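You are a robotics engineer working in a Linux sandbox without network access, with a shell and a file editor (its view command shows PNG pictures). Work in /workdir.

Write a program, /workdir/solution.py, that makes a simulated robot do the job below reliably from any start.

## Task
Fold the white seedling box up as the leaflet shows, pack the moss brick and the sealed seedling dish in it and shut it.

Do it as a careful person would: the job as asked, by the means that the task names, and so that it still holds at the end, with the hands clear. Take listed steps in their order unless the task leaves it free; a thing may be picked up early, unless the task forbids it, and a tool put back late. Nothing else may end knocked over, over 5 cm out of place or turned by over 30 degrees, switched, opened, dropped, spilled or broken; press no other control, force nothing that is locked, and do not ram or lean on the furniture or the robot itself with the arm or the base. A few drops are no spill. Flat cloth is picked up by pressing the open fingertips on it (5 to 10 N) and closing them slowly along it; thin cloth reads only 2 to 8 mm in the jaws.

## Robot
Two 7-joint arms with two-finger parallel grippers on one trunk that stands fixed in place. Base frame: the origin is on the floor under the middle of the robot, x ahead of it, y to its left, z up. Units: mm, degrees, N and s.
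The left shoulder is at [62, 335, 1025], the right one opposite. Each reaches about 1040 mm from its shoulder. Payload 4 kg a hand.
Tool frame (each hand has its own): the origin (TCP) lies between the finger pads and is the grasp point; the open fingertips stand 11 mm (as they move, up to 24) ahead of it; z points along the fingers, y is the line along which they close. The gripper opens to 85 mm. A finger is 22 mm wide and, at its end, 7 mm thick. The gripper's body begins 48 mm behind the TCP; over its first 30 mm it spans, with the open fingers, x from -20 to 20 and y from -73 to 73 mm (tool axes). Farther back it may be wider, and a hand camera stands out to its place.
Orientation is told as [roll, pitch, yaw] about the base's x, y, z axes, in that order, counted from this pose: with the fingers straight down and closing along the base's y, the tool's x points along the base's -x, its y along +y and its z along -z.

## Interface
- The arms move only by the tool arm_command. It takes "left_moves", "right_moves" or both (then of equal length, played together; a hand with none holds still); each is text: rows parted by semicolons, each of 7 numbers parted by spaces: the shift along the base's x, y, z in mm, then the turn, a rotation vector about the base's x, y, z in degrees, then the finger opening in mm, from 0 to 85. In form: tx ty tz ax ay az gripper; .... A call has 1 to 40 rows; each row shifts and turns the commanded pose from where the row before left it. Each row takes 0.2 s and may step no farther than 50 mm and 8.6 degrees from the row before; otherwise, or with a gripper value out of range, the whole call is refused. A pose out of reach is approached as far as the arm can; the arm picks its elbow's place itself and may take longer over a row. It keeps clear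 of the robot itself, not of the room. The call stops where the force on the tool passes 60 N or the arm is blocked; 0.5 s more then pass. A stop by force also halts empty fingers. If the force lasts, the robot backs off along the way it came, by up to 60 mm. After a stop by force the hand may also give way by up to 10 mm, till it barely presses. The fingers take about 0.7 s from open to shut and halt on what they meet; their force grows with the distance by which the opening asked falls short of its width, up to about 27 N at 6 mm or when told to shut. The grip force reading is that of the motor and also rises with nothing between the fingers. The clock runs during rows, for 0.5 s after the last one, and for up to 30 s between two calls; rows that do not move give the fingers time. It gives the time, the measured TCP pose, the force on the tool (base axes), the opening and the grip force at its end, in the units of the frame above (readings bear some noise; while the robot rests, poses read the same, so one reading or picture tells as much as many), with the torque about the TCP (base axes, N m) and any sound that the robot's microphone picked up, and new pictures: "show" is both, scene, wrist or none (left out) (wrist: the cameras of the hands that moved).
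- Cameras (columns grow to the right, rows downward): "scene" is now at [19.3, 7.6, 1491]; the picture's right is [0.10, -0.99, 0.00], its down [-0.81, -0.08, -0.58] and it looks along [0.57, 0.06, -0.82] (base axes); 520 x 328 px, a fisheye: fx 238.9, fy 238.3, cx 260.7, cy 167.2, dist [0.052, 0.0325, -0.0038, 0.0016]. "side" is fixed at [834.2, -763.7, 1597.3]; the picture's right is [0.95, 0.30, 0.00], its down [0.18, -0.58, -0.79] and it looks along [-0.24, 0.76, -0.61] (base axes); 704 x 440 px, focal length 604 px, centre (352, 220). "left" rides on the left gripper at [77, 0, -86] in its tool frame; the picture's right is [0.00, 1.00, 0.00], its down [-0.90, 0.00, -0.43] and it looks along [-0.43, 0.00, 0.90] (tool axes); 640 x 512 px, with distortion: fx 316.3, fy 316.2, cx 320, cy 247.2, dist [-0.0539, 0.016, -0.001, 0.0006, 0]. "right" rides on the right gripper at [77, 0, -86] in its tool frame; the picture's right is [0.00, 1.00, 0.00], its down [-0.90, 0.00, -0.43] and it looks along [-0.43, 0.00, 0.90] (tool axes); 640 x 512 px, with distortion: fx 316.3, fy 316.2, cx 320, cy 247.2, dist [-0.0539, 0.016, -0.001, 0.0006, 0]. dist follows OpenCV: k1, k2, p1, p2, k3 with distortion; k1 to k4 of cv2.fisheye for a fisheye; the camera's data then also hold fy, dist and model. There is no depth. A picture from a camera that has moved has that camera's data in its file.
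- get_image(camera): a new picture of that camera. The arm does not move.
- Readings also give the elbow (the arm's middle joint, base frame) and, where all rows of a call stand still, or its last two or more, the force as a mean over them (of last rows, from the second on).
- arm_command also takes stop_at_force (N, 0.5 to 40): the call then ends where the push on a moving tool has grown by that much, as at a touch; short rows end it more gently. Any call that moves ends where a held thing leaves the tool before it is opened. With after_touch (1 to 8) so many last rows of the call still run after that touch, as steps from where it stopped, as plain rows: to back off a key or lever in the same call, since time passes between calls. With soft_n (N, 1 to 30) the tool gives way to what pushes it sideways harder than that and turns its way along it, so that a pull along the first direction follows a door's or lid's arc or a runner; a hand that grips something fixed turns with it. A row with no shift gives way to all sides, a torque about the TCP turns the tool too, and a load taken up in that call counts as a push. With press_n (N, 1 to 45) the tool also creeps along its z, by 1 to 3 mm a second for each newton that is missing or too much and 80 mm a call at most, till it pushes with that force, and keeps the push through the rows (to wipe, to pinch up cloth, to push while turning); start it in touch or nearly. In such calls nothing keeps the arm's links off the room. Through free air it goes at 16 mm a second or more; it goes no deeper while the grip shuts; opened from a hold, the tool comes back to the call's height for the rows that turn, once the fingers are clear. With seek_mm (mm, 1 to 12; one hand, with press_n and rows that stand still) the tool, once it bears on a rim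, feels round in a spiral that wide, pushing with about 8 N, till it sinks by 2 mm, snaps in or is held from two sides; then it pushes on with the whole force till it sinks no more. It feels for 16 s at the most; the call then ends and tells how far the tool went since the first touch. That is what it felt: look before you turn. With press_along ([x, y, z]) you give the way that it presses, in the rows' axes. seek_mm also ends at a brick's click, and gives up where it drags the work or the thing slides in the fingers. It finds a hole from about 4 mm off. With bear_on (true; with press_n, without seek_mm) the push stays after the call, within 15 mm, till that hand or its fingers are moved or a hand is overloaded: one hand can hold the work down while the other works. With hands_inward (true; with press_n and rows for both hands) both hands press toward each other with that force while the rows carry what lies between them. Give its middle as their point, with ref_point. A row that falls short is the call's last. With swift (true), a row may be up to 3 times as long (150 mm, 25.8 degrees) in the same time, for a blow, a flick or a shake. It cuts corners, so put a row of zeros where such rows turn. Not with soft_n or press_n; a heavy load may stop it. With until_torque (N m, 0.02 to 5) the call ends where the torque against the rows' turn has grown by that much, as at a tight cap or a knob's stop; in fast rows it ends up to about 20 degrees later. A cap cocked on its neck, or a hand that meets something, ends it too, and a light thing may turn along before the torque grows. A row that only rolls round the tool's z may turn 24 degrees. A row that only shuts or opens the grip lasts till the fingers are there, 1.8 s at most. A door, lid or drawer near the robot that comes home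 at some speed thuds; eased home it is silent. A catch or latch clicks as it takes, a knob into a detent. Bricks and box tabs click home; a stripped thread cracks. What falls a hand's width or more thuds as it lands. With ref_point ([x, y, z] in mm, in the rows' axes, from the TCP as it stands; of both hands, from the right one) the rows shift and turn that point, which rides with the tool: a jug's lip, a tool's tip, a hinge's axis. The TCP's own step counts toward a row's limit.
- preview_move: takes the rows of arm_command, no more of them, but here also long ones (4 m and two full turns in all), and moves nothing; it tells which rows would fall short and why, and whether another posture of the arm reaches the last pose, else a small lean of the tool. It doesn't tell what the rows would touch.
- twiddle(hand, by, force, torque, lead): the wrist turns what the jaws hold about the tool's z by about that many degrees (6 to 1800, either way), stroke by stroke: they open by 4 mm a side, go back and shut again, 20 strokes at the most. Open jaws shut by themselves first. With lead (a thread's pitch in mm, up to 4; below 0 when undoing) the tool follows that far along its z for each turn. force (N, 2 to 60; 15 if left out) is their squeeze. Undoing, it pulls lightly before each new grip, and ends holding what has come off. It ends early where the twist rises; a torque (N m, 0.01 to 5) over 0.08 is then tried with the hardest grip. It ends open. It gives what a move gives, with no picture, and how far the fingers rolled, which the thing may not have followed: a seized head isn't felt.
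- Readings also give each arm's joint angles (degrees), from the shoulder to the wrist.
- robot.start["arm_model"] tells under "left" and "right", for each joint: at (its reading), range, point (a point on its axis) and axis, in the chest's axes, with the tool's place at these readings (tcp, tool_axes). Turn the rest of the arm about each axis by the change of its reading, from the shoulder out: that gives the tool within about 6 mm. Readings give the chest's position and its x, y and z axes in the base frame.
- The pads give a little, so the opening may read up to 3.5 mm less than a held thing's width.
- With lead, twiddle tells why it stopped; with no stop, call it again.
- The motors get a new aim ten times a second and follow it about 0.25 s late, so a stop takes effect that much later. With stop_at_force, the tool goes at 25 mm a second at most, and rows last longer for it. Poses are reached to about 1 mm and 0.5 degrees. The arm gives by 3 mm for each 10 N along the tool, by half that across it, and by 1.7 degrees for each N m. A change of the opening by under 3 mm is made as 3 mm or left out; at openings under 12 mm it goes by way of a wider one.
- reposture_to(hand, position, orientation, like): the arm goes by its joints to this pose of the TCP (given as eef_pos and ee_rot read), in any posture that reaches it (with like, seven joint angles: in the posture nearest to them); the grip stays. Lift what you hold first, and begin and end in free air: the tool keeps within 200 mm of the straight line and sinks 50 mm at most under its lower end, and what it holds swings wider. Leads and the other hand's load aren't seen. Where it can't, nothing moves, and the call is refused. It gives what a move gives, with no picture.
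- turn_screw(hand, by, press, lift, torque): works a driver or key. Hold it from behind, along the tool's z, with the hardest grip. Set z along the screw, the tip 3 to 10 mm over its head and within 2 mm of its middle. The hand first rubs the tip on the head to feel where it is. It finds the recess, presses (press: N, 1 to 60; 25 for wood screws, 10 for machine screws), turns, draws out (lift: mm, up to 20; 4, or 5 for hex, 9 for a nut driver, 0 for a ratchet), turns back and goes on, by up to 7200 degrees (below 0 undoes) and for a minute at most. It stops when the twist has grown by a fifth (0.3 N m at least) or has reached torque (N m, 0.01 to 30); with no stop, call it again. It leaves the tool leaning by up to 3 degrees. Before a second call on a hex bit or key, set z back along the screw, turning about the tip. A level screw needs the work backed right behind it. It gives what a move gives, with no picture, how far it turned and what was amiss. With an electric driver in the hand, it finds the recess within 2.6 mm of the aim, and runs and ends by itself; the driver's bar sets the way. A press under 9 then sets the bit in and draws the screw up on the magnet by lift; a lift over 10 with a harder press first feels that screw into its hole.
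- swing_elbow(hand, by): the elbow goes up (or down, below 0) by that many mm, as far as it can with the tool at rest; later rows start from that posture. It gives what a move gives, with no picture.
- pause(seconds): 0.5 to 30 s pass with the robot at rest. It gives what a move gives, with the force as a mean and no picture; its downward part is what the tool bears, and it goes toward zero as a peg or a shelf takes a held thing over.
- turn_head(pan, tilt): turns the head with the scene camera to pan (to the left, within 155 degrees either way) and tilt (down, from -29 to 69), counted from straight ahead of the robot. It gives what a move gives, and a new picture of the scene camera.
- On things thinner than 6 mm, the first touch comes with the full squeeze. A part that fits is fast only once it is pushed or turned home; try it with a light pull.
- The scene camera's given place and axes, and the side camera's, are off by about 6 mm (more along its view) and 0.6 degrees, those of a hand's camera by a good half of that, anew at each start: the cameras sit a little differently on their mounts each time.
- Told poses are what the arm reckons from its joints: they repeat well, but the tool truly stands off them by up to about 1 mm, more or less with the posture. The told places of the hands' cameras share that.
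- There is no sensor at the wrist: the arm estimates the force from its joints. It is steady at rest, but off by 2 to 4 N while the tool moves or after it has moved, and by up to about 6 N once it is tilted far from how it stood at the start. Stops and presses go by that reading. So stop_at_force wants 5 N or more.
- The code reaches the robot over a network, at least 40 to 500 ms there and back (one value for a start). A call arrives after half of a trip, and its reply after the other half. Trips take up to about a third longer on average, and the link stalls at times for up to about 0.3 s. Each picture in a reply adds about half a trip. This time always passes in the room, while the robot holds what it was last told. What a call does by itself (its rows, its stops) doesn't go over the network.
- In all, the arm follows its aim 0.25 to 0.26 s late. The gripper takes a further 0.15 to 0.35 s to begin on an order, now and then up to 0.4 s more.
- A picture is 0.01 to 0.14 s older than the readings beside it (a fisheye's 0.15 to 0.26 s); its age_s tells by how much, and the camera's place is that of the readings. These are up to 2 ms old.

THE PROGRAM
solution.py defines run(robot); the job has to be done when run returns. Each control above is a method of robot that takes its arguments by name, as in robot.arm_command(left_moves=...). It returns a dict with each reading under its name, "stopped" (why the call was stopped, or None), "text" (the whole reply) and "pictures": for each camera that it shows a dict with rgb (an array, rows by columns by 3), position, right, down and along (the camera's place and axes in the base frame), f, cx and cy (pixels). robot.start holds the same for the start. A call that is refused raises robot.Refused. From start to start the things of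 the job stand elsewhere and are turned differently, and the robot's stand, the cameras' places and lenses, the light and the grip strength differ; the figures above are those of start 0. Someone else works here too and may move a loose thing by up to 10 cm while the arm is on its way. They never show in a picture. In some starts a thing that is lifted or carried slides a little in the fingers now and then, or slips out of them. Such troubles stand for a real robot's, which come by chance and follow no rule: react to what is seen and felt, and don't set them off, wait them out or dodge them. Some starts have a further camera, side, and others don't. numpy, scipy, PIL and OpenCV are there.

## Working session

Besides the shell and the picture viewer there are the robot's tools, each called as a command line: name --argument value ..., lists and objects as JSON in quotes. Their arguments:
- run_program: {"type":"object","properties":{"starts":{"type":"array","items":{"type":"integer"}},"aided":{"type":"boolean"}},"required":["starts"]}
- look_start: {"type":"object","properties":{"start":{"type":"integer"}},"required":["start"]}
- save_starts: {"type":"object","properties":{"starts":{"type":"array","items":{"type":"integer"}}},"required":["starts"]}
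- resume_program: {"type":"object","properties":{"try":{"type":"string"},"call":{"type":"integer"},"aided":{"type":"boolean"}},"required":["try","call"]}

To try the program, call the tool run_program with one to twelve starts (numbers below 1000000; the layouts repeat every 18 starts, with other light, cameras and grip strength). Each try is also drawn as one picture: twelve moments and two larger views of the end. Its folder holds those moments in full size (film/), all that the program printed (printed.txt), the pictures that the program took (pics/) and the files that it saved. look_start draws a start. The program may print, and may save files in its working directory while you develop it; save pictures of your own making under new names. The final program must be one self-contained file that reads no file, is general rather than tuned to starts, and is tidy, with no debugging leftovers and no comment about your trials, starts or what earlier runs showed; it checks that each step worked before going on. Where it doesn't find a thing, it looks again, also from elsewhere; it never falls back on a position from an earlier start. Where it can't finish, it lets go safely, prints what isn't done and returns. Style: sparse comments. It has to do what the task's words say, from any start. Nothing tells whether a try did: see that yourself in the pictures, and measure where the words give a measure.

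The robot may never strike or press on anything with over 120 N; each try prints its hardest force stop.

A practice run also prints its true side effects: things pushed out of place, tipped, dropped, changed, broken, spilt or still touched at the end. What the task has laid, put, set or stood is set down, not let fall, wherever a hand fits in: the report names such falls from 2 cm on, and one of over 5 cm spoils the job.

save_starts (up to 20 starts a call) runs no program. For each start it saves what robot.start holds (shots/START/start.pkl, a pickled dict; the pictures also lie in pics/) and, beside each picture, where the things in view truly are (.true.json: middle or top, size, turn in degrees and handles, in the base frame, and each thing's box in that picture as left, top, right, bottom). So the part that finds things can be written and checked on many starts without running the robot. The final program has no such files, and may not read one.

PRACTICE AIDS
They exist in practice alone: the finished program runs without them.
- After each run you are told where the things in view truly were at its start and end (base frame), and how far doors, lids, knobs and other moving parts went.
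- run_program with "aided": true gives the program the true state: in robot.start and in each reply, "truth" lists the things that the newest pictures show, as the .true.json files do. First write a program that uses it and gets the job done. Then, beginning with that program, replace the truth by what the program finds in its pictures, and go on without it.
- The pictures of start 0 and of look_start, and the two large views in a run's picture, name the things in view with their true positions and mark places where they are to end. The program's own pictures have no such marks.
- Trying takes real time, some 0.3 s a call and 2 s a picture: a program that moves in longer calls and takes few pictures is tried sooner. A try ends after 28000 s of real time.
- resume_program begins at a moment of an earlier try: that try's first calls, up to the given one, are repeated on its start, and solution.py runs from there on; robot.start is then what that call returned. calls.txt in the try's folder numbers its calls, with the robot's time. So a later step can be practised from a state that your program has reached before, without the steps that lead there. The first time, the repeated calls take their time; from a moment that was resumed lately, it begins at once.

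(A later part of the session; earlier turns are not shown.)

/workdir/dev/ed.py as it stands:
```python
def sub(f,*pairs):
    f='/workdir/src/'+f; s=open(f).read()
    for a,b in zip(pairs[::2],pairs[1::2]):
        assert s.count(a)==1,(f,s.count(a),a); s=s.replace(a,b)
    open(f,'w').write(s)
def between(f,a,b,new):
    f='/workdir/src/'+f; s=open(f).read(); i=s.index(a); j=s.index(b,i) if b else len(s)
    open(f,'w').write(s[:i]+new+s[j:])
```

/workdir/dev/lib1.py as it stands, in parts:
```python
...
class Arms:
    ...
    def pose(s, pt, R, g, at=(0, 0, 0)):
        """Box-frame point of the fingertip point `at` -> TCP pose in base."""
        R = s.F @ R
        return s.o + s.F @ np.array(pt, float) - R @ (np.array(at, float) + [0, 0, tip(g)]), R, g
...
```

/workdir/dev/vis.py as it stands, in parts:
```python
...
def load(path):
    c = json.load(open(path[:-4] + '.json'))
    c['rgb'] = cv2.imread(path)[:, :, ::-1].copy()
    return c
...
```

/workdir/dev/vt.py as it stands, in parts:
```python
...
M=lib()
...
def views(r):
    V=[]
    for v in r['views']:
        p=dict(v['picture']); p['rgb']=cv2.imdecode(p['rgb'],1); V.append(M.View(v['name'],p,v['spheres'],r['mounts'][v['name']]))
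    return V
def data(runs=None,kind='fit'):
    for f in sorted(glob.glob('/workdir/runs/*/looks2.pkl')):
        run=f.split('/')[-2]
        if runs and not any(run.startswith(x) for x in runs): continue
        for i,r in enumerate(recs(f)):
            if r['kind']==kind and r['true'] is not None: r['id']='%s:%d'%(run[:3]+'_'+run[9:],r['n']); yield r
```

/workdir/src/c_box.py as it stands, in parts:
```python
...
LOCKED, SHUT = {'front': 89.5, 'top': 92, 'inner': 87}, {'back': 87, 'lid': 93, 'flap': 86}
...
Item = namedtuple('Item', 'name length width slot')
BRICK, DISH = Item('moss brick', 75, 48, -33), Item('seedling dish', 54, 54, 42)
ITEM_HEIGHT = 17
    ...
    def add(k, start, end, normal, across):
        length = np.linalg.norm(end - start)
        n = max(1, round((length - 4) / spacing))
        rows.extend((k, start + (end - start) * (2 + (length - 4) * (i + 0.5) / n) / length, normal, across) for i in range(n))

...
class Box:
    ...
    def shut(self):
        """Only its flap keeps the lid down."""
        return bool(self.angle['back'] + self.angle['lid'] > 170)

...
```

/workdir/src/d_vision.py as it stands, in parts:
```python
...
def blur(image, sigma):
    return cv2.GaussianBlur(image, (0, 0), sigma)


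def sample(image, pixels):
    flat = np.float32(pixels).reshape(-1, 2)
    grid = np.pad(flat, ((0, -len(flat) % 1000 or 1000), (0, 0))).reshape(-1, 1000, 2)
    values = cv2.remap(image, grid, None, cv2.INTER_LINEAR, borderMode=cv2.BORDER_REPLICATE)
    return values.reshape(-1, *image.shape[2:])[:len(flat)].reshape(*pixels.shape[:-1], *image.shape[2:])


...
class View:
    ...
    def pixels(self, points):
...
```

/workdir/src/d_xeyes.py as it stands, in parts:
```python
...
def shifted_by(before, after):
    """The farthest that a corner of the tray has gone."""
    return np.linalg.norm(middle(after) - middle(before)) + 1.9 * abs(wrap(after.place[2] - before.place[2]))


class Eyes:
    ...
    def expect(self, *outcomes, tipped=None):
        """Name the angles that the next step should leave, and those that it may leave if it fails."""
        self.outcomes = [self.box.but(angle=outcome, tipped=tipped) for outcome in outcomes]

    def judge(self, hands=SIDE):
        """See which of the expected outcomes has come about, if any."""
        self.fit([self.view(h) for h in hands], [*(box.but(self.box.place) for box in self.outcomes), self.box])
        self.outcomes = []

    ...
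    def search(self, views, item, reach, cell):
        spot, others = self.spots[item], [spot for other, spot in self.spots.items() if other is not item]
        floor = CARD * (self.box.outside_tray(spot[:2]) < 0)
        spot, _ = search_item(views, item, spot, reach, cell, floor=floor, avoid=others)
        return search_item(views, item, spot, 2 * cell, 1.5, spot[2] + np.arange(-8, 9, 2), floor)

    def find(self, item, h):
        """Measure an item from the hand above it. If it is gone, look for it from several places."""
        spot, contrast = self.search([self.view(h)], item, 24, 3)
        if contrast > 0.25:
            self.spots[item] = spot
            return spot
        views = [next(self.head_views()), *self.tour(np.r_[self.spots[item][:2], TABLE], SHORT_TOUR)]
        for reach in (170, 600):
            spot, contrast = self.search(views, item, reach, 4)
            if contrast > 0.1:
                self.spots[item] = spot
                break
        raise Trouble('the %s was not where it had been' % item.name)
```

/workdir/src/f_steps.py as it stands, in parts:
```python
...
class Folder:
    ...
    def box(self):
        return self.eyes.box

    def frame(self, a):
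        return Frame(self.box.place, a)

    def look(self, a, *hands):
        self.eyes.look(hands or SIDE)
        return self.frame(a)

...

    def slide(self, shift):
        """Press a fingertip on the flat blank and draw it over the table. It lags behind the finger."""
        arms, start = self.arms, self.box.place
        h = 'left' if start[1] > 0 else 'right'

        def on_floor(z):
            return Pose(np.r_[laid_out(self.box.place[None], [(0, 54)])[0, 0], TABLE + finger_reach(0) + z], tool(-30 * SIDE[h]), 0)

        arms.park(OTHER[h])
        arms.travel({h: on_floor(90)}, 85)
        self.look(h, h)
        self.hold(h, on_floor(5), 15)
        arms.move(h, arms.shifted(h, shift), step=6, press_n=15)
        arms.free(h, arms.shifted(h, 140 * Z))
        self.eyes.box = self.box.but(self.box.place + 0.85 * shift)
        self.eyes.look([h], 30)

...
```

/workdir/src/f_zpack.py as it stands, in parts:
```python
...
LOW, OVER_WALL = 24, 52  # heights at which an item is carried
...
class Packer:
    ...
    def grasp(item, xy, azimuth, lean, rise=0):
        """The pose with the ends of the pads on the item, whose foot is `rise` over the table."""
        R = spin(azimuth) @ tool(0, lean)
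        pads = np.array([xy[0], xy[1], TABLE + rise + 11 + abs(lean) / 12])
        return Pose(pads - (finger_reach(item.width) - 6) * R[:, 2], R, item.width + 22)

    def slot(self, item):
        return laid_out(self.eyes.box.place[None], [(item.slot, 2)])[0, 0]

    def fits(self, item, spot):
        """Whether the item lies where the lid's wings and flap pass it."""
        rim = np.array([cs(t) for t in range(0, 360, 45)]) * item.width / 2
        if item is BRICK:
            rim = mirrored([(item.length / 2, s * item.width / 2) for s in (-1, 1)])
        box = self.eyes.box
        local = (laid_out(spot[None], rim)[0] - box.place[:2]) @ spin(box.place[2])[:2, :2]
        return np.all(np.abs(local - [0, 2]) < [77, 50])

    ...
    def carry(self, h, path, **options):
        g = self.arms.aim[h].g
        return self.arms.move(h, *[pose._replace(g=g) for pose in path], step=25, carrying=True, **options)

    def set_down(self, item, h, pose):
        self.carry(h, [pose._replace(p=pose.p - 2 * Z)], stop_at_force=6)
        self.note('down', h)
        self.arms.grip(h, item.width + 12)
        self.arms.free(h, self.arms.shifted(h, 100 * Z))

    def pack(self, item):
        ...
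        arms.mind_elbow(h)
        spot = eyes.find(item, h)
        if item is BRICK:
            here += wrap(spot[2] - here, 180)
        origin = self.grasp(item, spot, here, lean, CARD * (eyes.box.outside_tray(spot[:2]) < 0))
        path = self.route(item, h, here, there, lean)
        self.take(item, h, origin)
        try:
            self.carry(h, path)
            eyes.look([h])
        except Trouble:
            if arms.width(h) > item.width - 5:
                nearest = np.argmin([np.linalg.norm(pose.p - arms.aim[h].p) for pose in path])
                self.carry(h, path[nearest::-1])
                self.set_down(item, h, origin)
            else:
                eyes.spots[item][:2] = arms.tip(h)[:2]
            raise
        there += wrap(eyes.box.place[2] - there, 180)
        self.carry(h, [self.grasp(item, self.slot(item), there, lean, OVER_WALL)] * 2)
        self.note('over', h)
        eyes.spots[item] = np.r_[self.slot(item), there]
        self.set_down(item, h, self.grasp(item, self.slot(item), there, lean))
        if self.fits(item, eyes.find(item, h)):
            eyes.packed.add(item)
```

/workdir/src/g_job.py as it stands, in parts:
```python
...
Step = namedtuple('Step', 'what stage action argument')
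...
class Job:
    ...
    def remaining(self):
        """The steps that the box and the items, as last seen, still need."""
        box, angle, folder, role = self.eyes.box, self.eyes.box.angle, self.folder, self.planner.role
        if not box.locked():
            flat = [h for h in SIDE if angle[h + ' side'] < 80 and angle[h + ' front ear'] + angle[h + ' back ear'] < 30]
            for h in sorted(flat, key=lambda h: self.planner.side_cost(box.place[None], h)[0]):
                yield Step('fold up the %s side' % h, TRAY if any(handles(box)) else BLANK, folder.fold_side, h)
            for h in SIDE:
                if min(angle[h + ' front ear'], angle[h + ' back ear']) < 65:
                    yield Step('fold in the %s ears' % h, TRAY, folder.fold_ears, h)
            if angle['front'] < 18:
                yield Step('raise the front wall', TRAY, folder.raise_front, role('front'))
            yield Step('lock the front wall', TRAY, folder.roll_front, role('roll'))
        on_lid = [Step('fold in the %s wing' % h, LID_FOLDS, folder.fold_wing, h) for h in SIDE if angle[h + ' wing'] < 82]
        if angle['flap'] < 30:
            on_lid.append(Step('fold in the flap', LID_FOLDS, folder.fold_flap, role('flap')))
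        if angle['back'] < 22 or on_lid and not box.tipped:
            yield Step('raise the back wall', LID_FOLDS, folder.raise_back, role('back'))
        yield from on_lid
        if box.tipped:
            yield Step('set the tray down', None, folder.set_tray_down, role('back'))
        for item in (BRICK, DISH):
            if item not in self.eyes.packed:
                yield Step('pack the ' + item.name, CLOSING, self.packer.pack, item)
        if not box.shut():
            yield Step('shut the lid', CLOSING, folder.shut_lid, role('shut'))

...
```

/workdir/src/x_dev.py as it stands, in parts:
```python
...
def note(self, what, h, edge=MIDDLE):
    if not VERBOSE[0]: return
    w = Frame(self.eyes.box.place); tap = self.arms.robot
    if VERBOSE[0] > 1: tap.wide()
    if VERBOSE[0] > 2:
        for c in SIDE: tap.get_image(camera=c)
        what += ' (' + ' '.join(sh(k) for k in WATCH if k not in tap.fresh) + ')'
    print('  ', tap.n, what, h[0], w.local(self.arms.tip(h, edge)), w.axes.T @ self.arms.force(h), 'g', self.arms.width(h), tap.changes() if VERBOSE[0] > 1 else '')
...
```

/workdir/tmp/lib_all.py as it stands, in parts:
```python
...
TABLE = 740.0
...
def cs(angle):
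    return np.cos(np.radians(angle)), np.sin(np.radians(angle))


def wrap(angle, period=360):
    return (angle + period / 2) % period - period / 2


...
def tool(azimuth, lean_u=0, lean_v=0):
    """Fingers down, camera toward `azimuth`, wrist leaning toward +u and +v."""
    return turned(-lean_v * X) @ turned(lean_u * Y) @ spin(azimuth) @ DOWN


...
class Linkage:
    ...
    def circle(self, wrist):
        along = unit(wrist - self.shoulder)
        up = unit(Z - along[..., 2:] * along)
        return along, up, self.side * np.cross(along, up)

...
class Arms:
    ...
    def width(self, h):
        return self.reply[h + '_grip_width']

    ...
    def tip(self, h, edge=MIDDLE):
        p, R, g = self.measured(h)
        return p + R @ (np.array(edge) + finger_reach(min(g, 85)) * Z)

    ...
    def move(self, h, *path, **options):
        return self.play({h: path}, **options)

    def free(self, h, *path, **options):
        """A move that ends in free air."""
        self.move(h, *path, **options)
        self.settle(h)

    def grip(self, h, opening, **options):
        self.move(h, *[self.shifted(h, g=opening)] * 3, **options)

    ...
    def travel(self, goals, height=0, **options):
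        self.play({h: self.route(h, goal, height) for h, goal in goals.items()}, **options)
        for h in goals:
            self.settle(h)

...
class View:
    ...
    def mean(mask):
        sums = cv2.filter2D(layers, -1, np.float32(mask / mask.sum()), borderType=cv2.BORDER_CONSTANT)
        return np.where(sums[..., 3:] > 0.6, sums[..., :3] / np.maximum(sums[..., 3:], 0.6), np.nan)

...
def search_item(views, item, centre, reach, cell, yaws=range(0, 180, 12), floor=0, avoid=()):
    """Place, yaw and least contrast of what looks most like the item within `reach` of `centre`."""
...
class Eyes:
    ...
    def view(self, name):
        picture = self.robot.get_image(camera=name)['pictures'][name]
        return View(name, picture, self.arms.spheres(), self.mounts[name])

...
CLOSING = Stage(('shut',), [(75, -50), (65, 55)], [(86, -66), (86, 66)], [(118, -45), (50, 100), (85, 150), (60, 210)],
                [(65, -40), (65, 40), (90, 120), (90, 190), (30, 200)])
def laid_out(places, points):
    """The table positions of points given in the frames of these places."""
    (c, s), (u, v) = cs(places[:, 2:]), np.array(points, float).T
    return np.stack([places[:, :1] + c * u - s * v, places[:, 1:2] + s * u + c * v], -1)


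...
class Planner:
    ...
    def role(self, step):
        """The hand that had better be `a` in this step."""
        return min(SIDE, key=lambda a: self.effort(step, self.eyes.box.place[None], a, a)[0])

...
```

resume_program --try "runs/129_start34" --call 293 --aided true

```text
start 34: the program ran to its end; ended at 831 s after 37 calls; force stops 1, the hardest at 60 N; side effects: seedling box roll is still touched; seedling box lid is still touched; picture: runs/130_start34/film.png
truly, at the start (base frame, mm): white seedling box middle [383.0, -232.0, 741.0], turned -115.0 degrees; moss brick middle [332.0, -480.0, 748.0], turned 49.0 degrees; white seedling box inside top [384.0, -233.0, 743.0], turned -115.0 degrees; sealed seedling dish middle [599.0, -475.0, 748.0], turned 46.0 degrees; clear dome middle [505.0, -640.0, 790.0], turned -90.0 degrees; white seedling box right lid wing middle [497.0, -393.0, 741.0], turned to 0.0 degrees (shut 90.0, open 0.0); white seedling box right back ear middle [416.0, -365.0, 741.0], turned to 0.0 degrees (shut 90.0, open 0.0); red vent plug middle [345.0, -585.0, 750.0], turned 90.0 degrees; white seedling box left side middle [428.0, -135.0, 741.0], turned to 0.0 degrees (shut 90.0, open 0.0); red vent plug middle [345.0, -650.0, 750.0], turned 90.0 degrees; white seedling box lid middle [536.0, -304.0, 741.0], turned to -0.0 degrees (shut 90.0, open 0.0); white seedling box left front ear middle [347.0, -97.0, 741.0], turned to -0.0 degrees (shut 90.0, open 0.0); white seedling box left back ear middle [506.0, -172.0, 741.0], turned to 0.0 degrees (shut 90.0, open 0.0); white seedling box right side middle [337.0, -329.0, 741.0], turned to 0.0 degrees (shut 90.0, open 0.0); white seedling box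 lid flap middle [606.0, -337.0, 741.0], turned to 0.0 degrees (shut 90.0, open 0.0); white seedling box back wall middle [462.0, -269.0, 741.0], turned to -0.0 degrees (shut 90.0, open 0.0)
truly, at the end (base frame, mm): white seedling box middle [500.0, -210.0, 741.0], turned -34.0 degrees; moss brick middle [477.0, -192.0, 751.0], turned -35.0 degrees; white seedling box inside top [501.0, -209.0, 743.0], turned -34.0 degrees; sealed seedling dish middle [536.0, -232.0, 751.0], turned 72.0 degrees; white seedling box back wall middle [537.0, -155.0, 762.0], turned to 90.6 degrees (shut 90.0, open 0.0); white seedling box lid flap middle [469.0, -257.0, 783.0], turned to 95.7 degrees (shut 90.0, open 0.0); white seedling box right lid wing middle [567.0, -254.0, 776.0], turned to 99.1 degrees (shut 90.0, open 0.0); white seedling box right front ear middle [516.0, -297.0, 762.0], turned to 89.5 degrees (shut 90.0, open 0.0); white seedling box wall top middle [465.0, -263.0, 782.0], turned to 93.5 degrees (shut 90.0, open 0.0); white seedling box lid middle [503.0, -206.0, 791.0], turned to 81.7 degrees (shut 90.0, open 0.0); white seedling box right back ear middle [588.0, -193.0, 762.0], turned to 90.0 degrees (shut 90.0, open 0.0); white seedling box left back ear middle [483.0, -123.0, 762.0], turned to 90.0 degrees (shut 90.0, open 0.0); white seedling box inner wall middle [467.0, -260.0, 762.0], turned to 85.5 degrees (shut 90.0, open 0.0); white seedling box right side middle [572.0, -258.0, 762.0], turned to 89.8 degrees (shut 90.0, open 0.0); white seedling box front wall middle [463.0, -266.0, 762.0], turned to 89.3 degrees (shut 90.0, open 0.0); white seedling box left lid wing middle [439.0, -168.0, 778.0], turned to 117.1 degrees (shut 90.0, open 0.0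)
truly, parts that move: white seedling box right lid wing turns from 90 (shut) to 0 (open) degrees: 0 at the start, 0 to 172 on the way, 99.1 at the end; white seedling box right back ear turns from 90 (shut) to 0 (open) degrees: 0 at the start, -76.8 to 90 on the way, 90 at the end; white seedling box left side turns from 90 (shut) to 0 (open) degrees: 0 at the start, 0 to 159.9 on the way, 90.7 at the end; white seedling box lid turns from 90 (shut) to 0 (open) degrees: -0 at the start, -0.5 to 81.7 on the way, 81.7 at the end; white seedling box left front ear turns from 90 (shut) to 0 (open) degrees: -0 at the start, -76.7 to 99.1 on the way, 89.5 at the end; white seedling box left back ear turns from 90 (shut) to 0 (open) degrees: 0 at the start, -76.6 to 90 on the way, 90 at the end; white seedling box right side turns from 90 (shut) to 0 (open) degrees: 0 at the start, 0 to 160 on the way, 89.8 at the end; white seedling box lid flap turns from 90 (shut) to 0 (open) degrees: 0 at the start, 0 to 100.5 on the way, 95.7 at the end
  4 @499,-210,-35 BAC 35 FLA 45 FRO 89 INN 86 lbe 86 lfe 90 ls 91 lw 102 rbe 86 rfe 90 rs 91 rw 99 TOP 94
   10 seated 3.2 l [-45.3  -7.9 140.5] [ 0.6 -0.4  3.9] g 0.0 BAC 90 LID 37 rbe 90
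   14 50 l [-44.8 -25.8 121.7] [-0.2 -0.9  2.1] g 0.0 lbe 90 LID 49
   17 taken r [ 43.7 -28.2 121.6] [ 2.3 -0.6  1.2] g 44.4 @501,-209,-34 FLA 53 LID 52
   20 backstop l [ 0.2 79.  29.9] [0.6 2.4 0. ] g 80.4 
   22 tuck 0.8 r [ 44.4 -32.2 105.1] [ 4.1 -2.   3.2] g 44.9 FLA 67 LID 57
   24 tuck 2.3 r [ 43.7 -33.6  88.4] [ 2.5 -3.4  3.8] g 45.2 FLA 78 LID 64
   26 tuck 3.9 r [ 43.6 -30.9  77.6] [ 1.6 -5.   4.1] g 45.6 BAC 88 FLA 88 LID 70
   28 tuck 5.1 r [ 43.8 -27.7  70.8] [ 1.9 -6.5  3.8] g 45.6 FLA 97 LID 74
   30 tuck 5.1 r [ 43.7 -26.4  70.4] [ 2.1 -5.5  3.4] g 45.6 BAC 86 FLA 100
   32 tuck 4.2 r [ 43.5 -27.8  64.6] [ 0.4 -4.8  3.3] g 45.6 LID 77
   34 tuck 3.3 r [ 43.7 -29.1  58.8] [ 0.9 -3.6  5. ] g 46.1 LID 80
   36 down r [ 43.9 -30.2  57.2] [-3.1 -0.6 25.9] g 50.0 BAC 89 FLA 95 lw 105
the flap is not inside the front wall
```

```bash
cd /workdir; ls runs/130_start34/pics | tail -5; ls runs/130_start34/film; python3 - <<E
import json,glob
f=sorted(glob.glob('shots/16/pics/*side*.true.json'))
print(f)
for t in json.load(open(f[0])):
    if 'box' not in t['name']: print(t)
E
```

```text
371_side.png
373_side.json
373_side.png
374_scene.json
374_scene.png
00_0s.png
01_35s.png
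02_79s.png
03_111s.png
04_146s.png
05_194s.png
06_269s.png
07_342s.png
08_452s.png
09_565s.png
10_706s.png
11_831s.png
['shots/16/pics/000_side.true.json']Traceback (most recent call last):
  File "<stdin>", line 5, in <module>
TypeError: string indices must be integers, not 'str'
```

View /workdir/runs/130_start34/film.png

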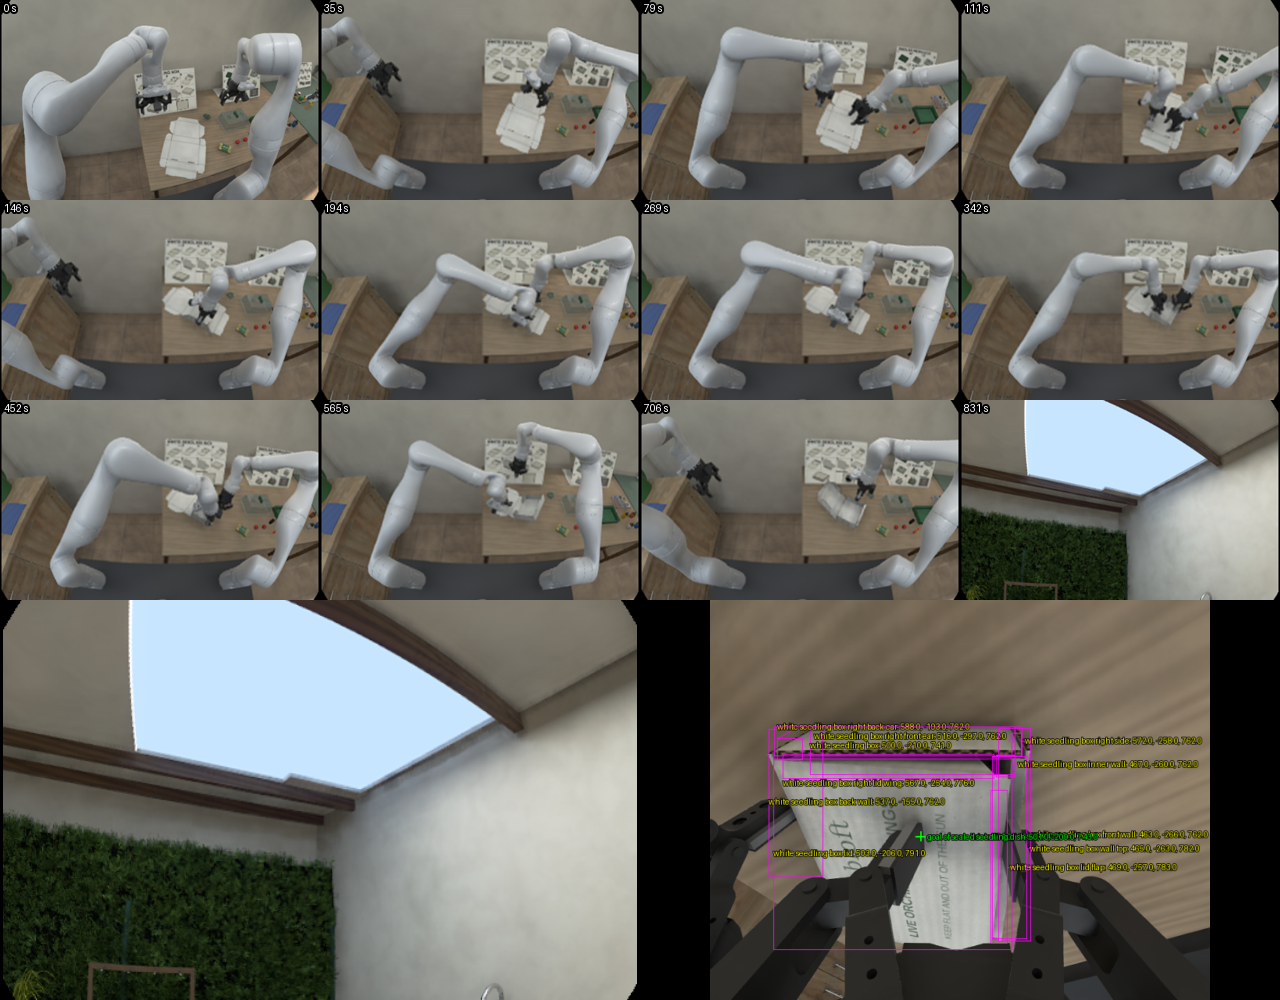

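```bash
cd /workdir; cat src/d_wbench.py; cat dev/vt.py; ls dev
```

```text
# ---------------------------------------------------------------- the table and what is on it

def item_contrasts(item, mean, u, v):
    """How far each part of the item's top differs, as it should, from its neighbour. 1 is clearly."""
    if item is BRICK:
        band = mean((np.abs(u) < 22) & (np.abs(v) < 24))
        for s in (-1, 1):
            beside = mean((np.abs(u) < 22) & (np.abs(s * v - 29) < 5))
            end = mean((np.abs(s * u - 30) < 7.5) & (np.abs(v) < 24))
            around = mean((np.abs(s * u - 36) < 13) & (np.abs(v) < 35) & ((s * u > 37.5) | (np.abs(v) > 24)))
            yield from ((band - beside) @ [3, 0, 0], (band - end) @ [3, 0, 0], (end - around) @ [0, 4, 1])
    else:
        r, sector = np.hypot(u, v), (np.degrees(np.arctan2(v, u)) // 45) % 8
        for k in range(8):
            change = mean((sector == k) & (r > 13) & (r < 25)) - mean((sector == k) & (r > 26) & (r < 36))
            yield change @ [5, 1.5, 0] + np.abs(change[..., 2])


def item_merits(view, item, grid, cell, yaws):
    """Mean and least contrast for each yaw and cell; nan where the view does not show it."""
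    shown = np.float32(view.shows(grid))[..., None]
    tint = np.log(sample(view.rgb, view.pixels(grid)) + 8) @ np.float32([[-1, 0, 0.3], [1, 1, 0.5], [0, -1, 0.2]])
    layers = np.dstack([tint * shown, shown])
    x, y = np.meshgrid(*[np.arange(-56, 57, cell)] * 2, indexing='ij')

    def mean(mask):
        sums = cv2.filter2D(layers, -1, np.float32(mask / mask.sum()), borderType=cv2.BORDER_CONSTANT)
        return np.where(sums[..., 3:] > 0.6, sums[..., :3] / np.maximum(sums[..., 3:], 0.6), np.nan)

    contrasts = np.array([list(item_contrasts(item, mean, c * x + s * y, c * y - s * x)) for c, s in map(cs, yaws)])
    contrasts = 1.5 * np.tanh(contrasts / 1.5)
    return contrasts.mean(1), contrasts.min(1)


def search_item(views, item, centre, reach, cell, yaws=range(0, 180, 12), floor=0, avoid=()):
    """Place, yaw and least contrast of what looks most like the item within `reach` of `centre`."""
    yaws = yaws if item is BRICK else [0]
    line = np.arange(-((reach + 56) // cell), (reach + 56) // cell + 1) * cell
    height = TABLE + floor + ITEM_HEIGHT - (0 if item is BRICK else 3)
    grid = np.dstack([*np.meshgrid(centre[0] + line, centre[1] + line, indexing='ij'), np.full((len(line),) * 2, height)])
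    merits = np.array([item_merits(view, item, grid, cell, yaws) for view in views])
    mean, least = np.nansum(merits, 0) / (np.isfinite(merits).sum(0) + 0.5 * (len(views) > 1) + 1e-6)
    away = np.linalg.norm(grid[..., :2] - centre[:2], axis=2)
    merit = np.where(away <= reach, mean + 0.5 * least - away / 2000, -np.inf)
    for spot in avoid:
        merit[:, np.linalg.norm(grid[..., :2] - spot[:2], axis=2) < 35] = -np.inf
    k, i, j = np.unravel_index(merit.argmax(), merit.shape)
    return np.array([*grid[i, j, :2], yaws[k]]), least[k, i, j]


def item_gap(xy, spots):
    """How far these points are from the nearest of the items."""
    gap = np.full(xy.shape[:-1], 999.0)
    for item, spot in spots.items():
        local = np.abs((xy - spot[:2]) @ spin(spot[2])[:2, :2])
        core, radius = (np.array([item.length, item.width]) / 2 - 4, 4) if item is BRICK else (0, item.width / 2)
        gap = np.minimum(gap, np.linalg.norm(np.maximum(local - core, 0), axis=-1) - radius)
    return gap


def to_cells(xy):
    return (xy - MAP[0, 0, :2]) / CELL


def footprint(box):
    mask = np.zeros(MAP_X.shape, np.uint8)
    for panel, R, t in zip(PANELS.values(), *box.frames()):
        corners = np.array(panel.corners) @ R[:2, :2].T + t[:2]
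        cv2.fillConvexPoly(mask, np.int32(to_cells(corners)[:, ::-1].round()), 1)
    return mask > 0


def best_run(values):
    """Start and end of the stretch with the greatest sum."""
    total = np.r_[0, np.cumsum(values)]
    end = (total - np.minimum.accumulate(total)).argmax()
    return total[:end + 1].argmin(), end


class Bench:
    """The table's edges and what stands on it. Its bare top is where views from different places agree."""

    def __init__(self, views, box, spots):
        shown = np.float32([view.shows(MAP) for view in views])
        logs = np.array([np.log(sample(blur(view.rgb, 1), view.pixels(MAP)) + 10) for view in views])
        agreement, slopes = self.agreement(logs.mean(3), shown)
        card = ndimage.binary_dilation(footprint(box), iterations=2)
        grain = np.angle(np.sum(np.exp(4j * np.arctan2(slopes[..., 1], slopes[..., 0])) * (agreement > 0.5) * ~card), deg=True) / 4
        merit = np.where(card, 0.05, agreement - 0.3)
        _, self.normals, self.offsets = max((self.rectangle(merit, grain + turn) for turn in range(-8, 9, 2)), key=lambda found: found[0])
        outside = MAP[..., :2] @ self.normals.T - self.offsets
        bands = [(np.abs(outside[..., k] - 60) < 40) & (np.delete(outside, k, 2).max(2) < 0) & ~card for k in range(4)]
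        brinks = self.normals[:, 0] < [0.3 if np.sum(agreement[band] - 0.14) <= 0 else -0.3 for band in bands]
        for k in np.flatnonzero(brinks):
            self.sharpen(k, logs, shown * ~card)
        outside = MAP[..., :2] @ self.normals.T - self.offsets
        bare = (agreement > 0.6) & (outside.max(2) < 0) & ~card
        tints = np.diff(logs, axis=3)
        odd = [np.linalg.norm(tint - np.median(tint[bare & (seen > 0)], 0), axis=2) > 0.12 for tint, seen in zip(tints, shown)]
        odd = ((odd * shown).sum(0) > 0.65 * shown.sum(0)) & (agreement < 0.7) & (outside.max(2) < -4)
        raised = ndimage.binary_opening((agreement < 0.2) & (outside.max(2) < -20), np.ones((5, 5)))
        to_items = item_gap(MAP[..., :2], spots)
        things = ndimage.binary_opening((odd | raised) & ~card & (to_items > 22), np.ones((3, 3)))
        known = (outside[..., ~brinks] < 0).all(2) | (to_items < 35)
        self.room = np.float32(CELL * ndimage.distance_transform_edt(known & ~things))

    def sharpen(self, k, logs, shown):
        """Move one edge onto the line nearby at which all views change colour."""
        normal, along = self.normals[k].copy(), self.normals[(k + 1) % 4]
        ends = -self.offsets[(k + 3) % 4], self.offsets[(k + 1) % 4]
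        centre = normal * self.offsets[k] + along * np.mean(ends)
        run = np.arange(ends[0], ends[1], CELL) - np.mean(ends)
        shifts, best = np.arange(-35, 36, 2), -np.inf
        for turn in np.arange(-4, 4.1, 0.5):
            n, t = spin(turn)[:2, :2] @ normal, spin(turn)[:2, :2] @ along
            cells = to_cells(centre + shifts[:, None, None] * n + run[:, None] * t)[..., ::-1]
            change = np.array([sample(log, cells + 0.7 * n[::-1]) - sample(log, cells - 0.7 * n[::-1]) for log in logs])
            weight = np.array([sample(seen, cells) for seen in shown])
            merit = (np.minimum(np.linalg.norm(change, axis=3), 0.25) * weight).sum((0, 2)) / (weight.sum((0, 2)) + 1)
            if merit.max() > best:
                best, self.normals[k], self.offsets[k] = merit.max(), n, centre @ n + shifts[merit.argmax()]

    @staticmethod
    def agreement(greys, shown):
        slopes = np.array([np.dstack(np.gradient(blur(grey, 0.7) - blur(grey, 2))) for grey in greys])
        power = (slopes ** 2).sum(3)
        slopes *= (shown / np.sqrt(power + 0.3 * np.array([blur(p, 1.5) for p in power]) + 1e-8))[..., None]
        own = (slopes ** 2).sum((0, 3))
        shared = blur((slopes.sum(0) ** 2).sum(2) - own, 1.5)
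        return shared / (blur(own * np.maximum(shown.sum(0) - 1, 0), 1.5) + 0.5), slopes.sum(0)

    @staticmethod
    def rectangle(merit, angle):
        """The most merit that a rectangle at this angle holds, and its normals and offsets."""
        axes = spin(angle)[:2, :2].T
        bins = np.round(MAP[..., :2] @ axes.T / CELL).astype(int).reshape(-1, 2)
        low = bins.min(0)
        turned_map = np.zeros(bins.max(0) - low + 1)
        np.add.at(turned_map, tuple((bins - low).T), merit.ravel())
        peak = np.unravel_index(blur(turned_map, 12).argmax(), turned_map.shape)
        across = (max(0, peak[1] - 20), peak[1] + 20)
        for _ in range(3):
            along = best_run(turned_map[:, slice(*across)].sum(1))
            across = best_run(turned_map[slice(*along)].sum(0))
        start, end = (np.array([along, across]).T + low - 0.5) * CELL
        return turned_map[slice(*along), slice(*across)].sum(), np.vstack([axes, -axes]), np.r_[end, -start]

    def inset(self, xy):
        """How far these points are inside the table's edges."""
        return (self.offsets - xy @ self.normals.T).min(-1)

    def clearance(self, xy):
        """How far these points are from the other things on the table."""
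        return sample(self.room, to_cells(xy)[..., ::-1])
import sys,glob,time,pickle; sys.path.insert(0,'/workdir/dev')
from sv import *
M=lib()
def sh(k): return ''.join(x[0] for x in k.split()) if ' ' in k else k[:3].upper()
def views(r):
    V=[]
    for v in r['views']:
        p=dict(v['picture']); p['rgb']=cv2.imdecode(p['rgb'],1); V.append(M.View(v['name'],p,v['spheres'],r['mounts'][v['name']]))
    return V
def data(runs=None,kind='fit'):
    for f in sorted(glob.glob('/workdir/runs/*/looks2.pkl')):
        run=f.split('/')[-2]
        if runs and not any(run.startswith(x) for x in runs): continue
        for i,r in enumerate(recs(f)):
            if r['kind']==kind and r['true'] is not None: r['id']='%s:%d'%(run[:3]+'_'+run[9:],r['n']); yield r
ed.py
full.sh
kin.py
lib0.py
lib1.py
mk.sh
mock.py
res.sh
roll.sh
src_bak1
src_bak2
src_bak3
src_bak4
src_bak5
st.py
steps1.py
steps2.py
steps3.py
sv.py
va.py
vf.py
view.py
vis.py
vp.py
vs.py
vt.py
```

```bash
cd /workdir; cat > tmp/it.py <<'E'
import sys; sys.path.insert(0,'dev')
from vt import *
import numpy as np, cv2
ims=[]
for r in data(kind='item'):
    t=r['true']; z=t['centre'][2]-740
    if z<10: continue
    V=views(r); 
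    if len(V)>1: continue
    v=V[0]; it=M.BRICK if 'brick' in r['item'] else M.DISH
    c=np.array(t['centre'],float)
    print(r['id'], r['item'], (r['got'][:2]-c[:2]).round(1), t.get('size'))
    if it is M.DISH:
        im=np.uint8(v.rgb).copy()
        p=v.pixels(np.array([c[0],c[1],740+17.]))
        cv2.circle(im,tuple(int(x) for x in p),2,(255,0,0),-1)
        q=v.pixels(np.array([*r['got'][:2],740+17.])); cv2.circle(im,tuple(int(x) for x in q),2,(0,0,255),-1)
        x,y=int(p[0]),int(p[1]); im=np.pad(im,((100,100),(100,100),(0,0)))[y:y+200,x:x+200]
        ims.append(cv2.resize(im,(320,320)))
while len(ims)%4: ims.append(0*ims[0])
cv2.imwrite('tmp/a.png',np.vstack([np.hstack(ims[i:i+4]) for i in range(0,len(ims),4)])[...,::-1])
E
python3 tmp/it.py
```

```text
088_13:83 moss brick [ 0.9 -0.5] [75.0, 48.0, 17.0]
088_13:96 seedling dish [-1.6  0.2] [54.0, 54.0, 17.0]
089_13:63 moss brick [ 1.9 -0.7] [75.0, 48.0, 17.0]
089_13:76 seedling dish [7.  3.9] [54.0, 54.0, 17.0]
095_19:286 moss brick [-0.7  2.9] [75.0, 48.0, 17.0]
095_19:338 seedling dish [-2.5  0.9] [54.0, 54.0, 17.0]
099_33:246 moss brick [0.7 1.2] [75.0, 48.0, 17.0]
099_33:259 seedling dish [-1.   3.8] [54.0, 54.0, 17.0]
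128_21:233 moss brick [0.3 0.4] [75.0, 48.0, 17.0]
128_21:246 seedling dish [ 0.1 -0.1] [54.0, 54.0, 17.0]
129_34:280 moss brick [0.4 2. ] [75.0, 48.0, 17.0]
129_34:293 seedling dish [-3.2  6.3] [54.0, 54.0, 17.0]
```

View /workdir/tmp/a.png

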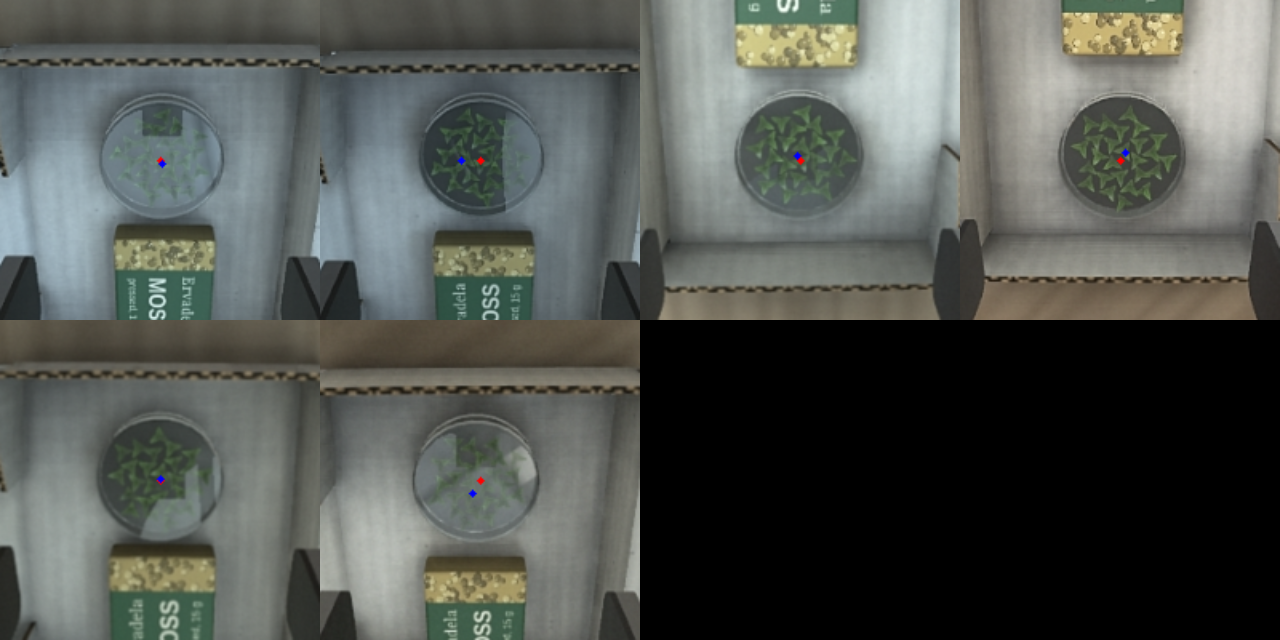

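```bash
cd /workdir; cat > tmp/it2.py <<'E'
import sys; sys.path.insert(0,'dev')
from vt import *
import numpy as np, cv2
def rim(view, spot, floor, rad, h, sig, sat):
    ring=np.c_[np.transpose(M.cs(np.arange(0,360,5))),np.zeros(72)]
    shifts=np.mgrid[-9:10,-9:10,0:1].reshape(3,-1).T
    centres=np.r_[spot[:2],M.TABLE+floor+h]+shifts
    grey=np.log(M.blur(view.rgb.mean(2),sig)+10)
    def at(r): return M.sample(grey,view.pixels(centres[:,None]+r*ring))
    merit=np.tanh(np.abs(at(rad+0.7)-at(rad-0.7))/sat).mean(1)
    return centres[merit.argmax(),:2], merit.max()
R=[]
for r in data(kind='item'):
    if 'brick' in r['item']: continue
    V=views(r)
    if len(V)>1: continue
    c=np.array(r['true']['centre'],float)
    if np.linalg.norm(r['got'][:2]-c[:2])>12: continue
    R.append((r['id'],V[0],r['got'],c))
print(len(R)); print('base',[float(np.linalg.norm(g[:2]-c[:2]).round(1)) for _,v,g,c in R])
for rad in (25,26,26.5,27,27.5):
  for h in (15,17):
    for sat in (0.05,0.15):
        out=[rim(v,g,c[2]-748.3,rad,h,0.7,sat) for _,v,g,c in R]
        e=np.array([np.linalg.norm(o[0]-x[3][:2]) for o,x in zip(out,R)])
        print(rad,h,sat,'mean %.1f max %.1f'%(e.mean(),e.max()),'merit %.2f %.2f'%(np.mean([o[1] for o in out]),min(o[1] for o in out)))
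E
python3 tmp/it2.py
```

```text
13
base [3.0, 1.7, 3.4, 8.0, 1.8, 1.1, 2.6, 3.6, 3.9, 5.8, 0.1, 3.4, 7.1]
25 15 0.05 mean 2.6 max 4.6 merit 0.89 0.79
25 15 0.15 mean 2.7 max 4.6 merit 0.65 0.55
25 17 0.05 mean 3.4 max 6.0 merit 0.88 0.79
25 17 0.15 mean 2.6 max 3.9 merit 0.63 0.51
26 15 0.05 mean 1.7 max 3.9 merit 0.92 0.87
26 15 0.15 mean 1.8 max 3.9 merit 0.70 0.60
26 17 0.05 mean 1.6 max 3.9 merit 0.93 0.87
26 17 0.15 mean 1.7 max 3.9 merit 0.72 0.60
26.5 15 0.05 mean 1.6 max 3.2 merit 0.93 0.88
26.5 15 0.15 mean 1.5 max 3.2 merit 0.71 0.60
26.5 17 0.05 mean 2.0 max 3.9 merit 0.92 0.86
26.5 17 0.15 mean 1.9 max 4.0 merit 0.67 0.57
27 15 0.05 mean 2.0 max 5.5 merit 0.89 0.83
27 15 0.15 mean 1.6 max 3.2 merit 0.65 0.56
27 17 0.05 mean 2.9 max 6.0 merit 0.88 0.82
27 17 0.15 mean 2.2 max 4.9 merit 0.63 0.53
27.5 15 0.05 mean 2.6 max 6.0 merit 0.87 0.83
27.5 15 0.15 mean 2.0 max 4.0 merit 0.60 0.51
27.5 17 0.05 mean 3.3 max 6.3 merit 0.87 0.83
27.5 17 0.15 mean 2.6 max 6.3 merit 0.59 0.51
```

```bash
cd /workdir; cat >> tmp/it2.py <<'E'
print()
rng=np.random.default_rng(0)
for name,v,g,c in R:
    fl=c[2]-748.3
    o=rim(v,g,fl,26.3,16,0.7,0.15)
    con=M.search_item([v],M.DISH,g,6,1.5,floor=fl)[1]
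    fp=[]
    for k in range(8):
        p=c[:2]+rng.uniform(45,90)*np.array(M.cs(45*k))
        s,cc=M.search_item([v],M.DISH,p,12,3,floor=fl)
        fp.append((rim(v,s,fl,26.3,16,0.7,0.15)[1],cc))
    fp=np.array(fp)
    print(name,(o[0]-c[:2]).round(1),'%.2f %.2f'%(o[1],con),'false',fp.max(0).round(2))
E
sed -i 's/^for rad in (25,26,26.5,27,27.5):/for rad in ():/' tmp/it2.py; python3 tmp/it2.py
```

```text
13
base [3.0, 1.7, 3.4, 8.0, 1.8, 1.1, 2.6, 3.6, 3.9, 5.8, 0.1, 3.4, 7.1]

088_13:86 [0. 0.] 0.65 0.54 false [0.33 0.14]
088_13:96 [0.4 0.2] 0.65 0.31 false [0.51 0.09]
089_13:66 [ 1.  -1.5] 0.67 0.60 false [0.24 0.02]
089_13:76 [ 1.  -0.1] 0.78 0.48 false [0.49 0.13]
095_19:290 [-2.  -2.5] 0.69 0.84 false [0.23 0.03]
095_19:328 [0.5 1. ] 0.69 0.57 false [0.21 0.02]
095_19:338 [-2.5  0.9] 0.82 0.57 false [0.53 0.15]
099_33:249 [0.  1.5] 0.67 0.90 false [0.31 0.02]
099_33:259 [-1.   0.8] 0.85 0.80 false [0.56 0.94]
128_21:236 [1. 0.] 0.66 0.79 false [0.25 0.02]
128_21:246 [0.1 0.9] 0.81 0.40 false [0.5  0.97]
129_34:283 [0.5 2. ] 0.58 0.56 false [0.25 0.01]
129_34:293 [0.8 1.3] 0.73 0.26 false [0.5  0.99]
```

```bash
cd /workdir; cat dev/ed.py; python3 - <<'E'
import sys; sys.path.insert(0,'dev')
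from ed import *
sub('c_box.py',"Item('moss brick', 75, 48, -33), Item('seedling dish', 54, 54, 42)","Item('moss brick', 75, 48, -28), Item('seedling dish', 54, 54, 39)")
sub('d_wbench.py','''def item_gap(xy, spots):''','''def centre_dish(view, spot, floor):
    """Centre the dish by its rim, which shows even where its lid mirrors the light."""
    ring = np.c_[np.transpose(cs(np.arange(0, 360, 5))), np.zeros(72)]
    centres = np.r_[spot[:2], TABLE + floor + ITEM_HEIGHT - 1] + np.mgrid[-9:10, -9:10, 0:1].reshape(3, -1).T
    grey = np.log(blur(view.rgb.mean(2), 0.7) + 10)
    inner, outer = (sample(grey, view.pixels(centres[:, None] + r * ring)) for r in (25.6, 27))
    return np.r_[centres[np.tanh(np.abs(outer - inner) / 0.15).sum(1).argmax(), :2], 0]


def item_gap(xy, spots):''')
sub('d_xeyes.py','''        return search_item(views, item, spot, 2 * cell, 1.5, spot[2] + np.arange(-8, 9, 2), floor)
''','''        spot, contrast = search_item(views, item, spot, 2 * cell, 1.5, spot[2] + np.arange(-8, 9, 2), floor)
        return centre_dish(views[0], spot, floor) if item is DISH and len(views) == 1 else spot, contrast
''')
sub('d_xeyes.py','if contrast > 0.25:','if contrast > 0.18:')
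sub('f_zpack.py','''    def slot(self, item):
        return laid_out(self.eyes.box.place[None], [(item.slot, 2)])[0, 0]
''','''    def slot(self, item, outward=0):
        return laid_out(self.eyes.box.place[None], [(item.slot + outward * np.sign(item.slot), 2)])[0, 0]
''')
sub('f_zpack.py','< [77, 50])','< [72, 47])')
between('f_zpack.py','''        try:
            self.carry(h, path)''','''            eyes.packed.add(item)
''','''        box = eyes.box
        try:
            self.carry(h, path)
            eyes.look([h])
        except Trouble:
            if arms.width(h) > item.width - 5:
                nearest = np.argmin([np.linalg.norm(pose.p - arms.aim[h].p) for pose in path])
                self.carry(h, path[nearest::-1])
                self.set_down(h, origin)
            else:
                eyes.spots[item][:2] = arms.tip(h)[:2]
            raise
        if shifted_by(box, eyes.box) < 9:  # with the item in the picture, the earlier look is the better one
            eyes.box = box
        self.put_in(item, h, there + wrap(eyes.box.place[2] - there, 180), lean)

    def put_in(self, item, h, azimuth, lean):
        """Lower the item near the side, clear of the other one, and bring it in from where the wing comes down."""
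        eyes = self.eyes
        over, beside, last = (self.grasp(item, self.slot(item, outward), azimuth, lean, rise)
                              for outward, rise in ((9, OVER_WALL), (9, 7), (0, 7)))
        eyes.spots[item] = np.r_[self.slot(item), azimuth]
        self.carry(h, [over] * 2)
        self.note('over', h)
        self.carry(h, [beside], stop_at_force=8)
        self.carry(h, [last] * 2)
        self.set_down(h, self.grasp(item, self.slot(item), azimuth, lean))
        eyes.look([h])
        spot = eyes.find(item, h)
        eyes.packed = {other for other in eyes.packed if item_gap(spot[:2], {other: eyes.spots[other]}) > item.length / 2 - 6}
        if self.fits(item, spot):
            eyes.packed.add(item)
''')
sub('f_zpack.py','''    def set_down(self, item, h, pose):
        self.carry(h, [pose._replace(p=pose.p - 2 * Z)], stop_at_force=6)
        self.note('down', h)
        self.arms.grip(h, item.width + 12)''','''    def set_down(self, h, pose):
        self.carry(h, [pose._replace(p=pose.p - 2 * Z)], stop_at_force=6)
        self.note('down', h)
        self.arms.grip(h, pose.g - 10)''')
sub('f_steps.py','''    def slide(self, shift):''','''    def press_lid(self, h):
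        """Push home a lid whose flap is already behind the front wall."""
        w, R = self.frame(h), tool(0)
        self.eyes.expect(SHUT)
        self.arms.travel({h: w(20, -35, 150, R)}, 120)
        w = self.look(h, h)
        self.arms.move(h, w(20, -35, 85, R))
        self.arms.move(h, w(20, -35, 42, R), stop_at_force=35)
        self.arms.free(h, w(20, -35, 150, R))
        self.eyes.judge([h])

    def slide(self, shift):''')
sub('g_job.py','''            yield Step('shut the lid', CLOSING, folder.shut_lid, role('shut'))''','''            ajar = angle['back'] + angle['lid'] > 140
            yield Step('shut the lid', None if ajar else CLOSING, folder.press_lid if ajar else folder.shut_lid, role('shut'))''')
sub('c_box.py',"self.angle['back'] + self.angle['lid'] > 170","self.angle['back'] + self.angle['lid'] > 174")
E
sed -n '95,150p' src/f_zpack.py; dev/res.sh 129_start34 2 "F.raise_front('right')"
```

```text
def sub(f,*pairs):
    f='/workdir/src/'+f; s=open(f).read()
    for a,b in zip(pairs[::2],pairs[1::2]):
        assert s.count(a)==1,(f,s.count(a),a); s=s.replace(a,b)
    open(f,'w').write(s)
def between(f,a,b,new):
    f='/workdir/src/'+f; s=open(f).read(); i=s.index(a); j=s.index(b,i) if b else len(s)
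    open(f,'w').write(s[:i]+new+s[j:])

    def set_down(self, h, pose):
        self.carry(h, [pose._replace(p=pose.p - 2 * Z)], stop_at_force=6)
        self.note('down', h)
        self.arms.grip(h, pose.g - 10)
        self.arms.free(h, self.arms.shifted(h, 100 * Z))

    def pack(self, item):
        arms, eyes = self.arms, self.eyes
        h, here, there, lean = self.choose(item)
        print('  ', h, here, there, lean)
        arms.park(OTHER[h])
        arms.travel({h: self.grasp(item, eyes.spots[item], here, lean, 90)}, 170)
        arms.mind_elbow(h)
        spot = eyes.find(item, h)
        if item is BRICK:
            here += wrap(spot[2] - here, 180)
        origin = self.grasp(item, spot, here, lean, CARD * (eyes.box.outside_tray(spot[:2]) < 0))
        path = self.route(item, h, here, there, lean)
        self.take(item, h, origin)
        box = eyes.box
        try:
            self.carry(h, path)
            eyes.look([h])
        except Trouble:
            if arms.width(h) > item.width - 5:
                nearest = np.argmin([np.linalg.norm(pose.p - arms.aim[h].p) for pose in path])
                self.carry(h, path[nearest::-1])
                self.set_down(h, origin)
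            else:
                eyes.spots[item][:2] = arms.tip(h)[:2]
            raise
        if shifted_by(box, eyes.box) < 9:  # with the item in the picture, the earlier look is the better one
            eyes.box = box
        self.put_in(item, h, there + wrap(eyes.box.place[2] - there, 180), lean)

    def put_in(self, item, h, azimuth, lean):
        """Lower the item near the side, clear of the other one, and bring it in from where the wing comes down."""
        eyes = self.eyes
        over, beside, last = (self.grasp(item, self.slot(item, outward), azimuth, lean, rise)
                              for outward, rise in ((9, OVER_WALL), (9, 7), (0, 7)))
        eyes.spots[item] = np.r_[self.slot(item), azimuth]
        self.carry(h, [over] * 2)
        self.note('over', h)
        self.carry(h, [beside], stop_at_force=8)
        self.carry(h, [last] * 2)
        self.set_down(h, self.grasp(item, self.slot(item), azimuth, lean))
        eyes.look([h])
        spot = eyes.find(item, h)
        eyes.packed = {other for other in eyes.packed if item_gap(spot[:2], {other: eyes.spots[other]}) > item.length / 2 - 6}
        if self.fits(item, spot):
            eyes.packed.add(item)
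            eyes.packed.add(item)
```

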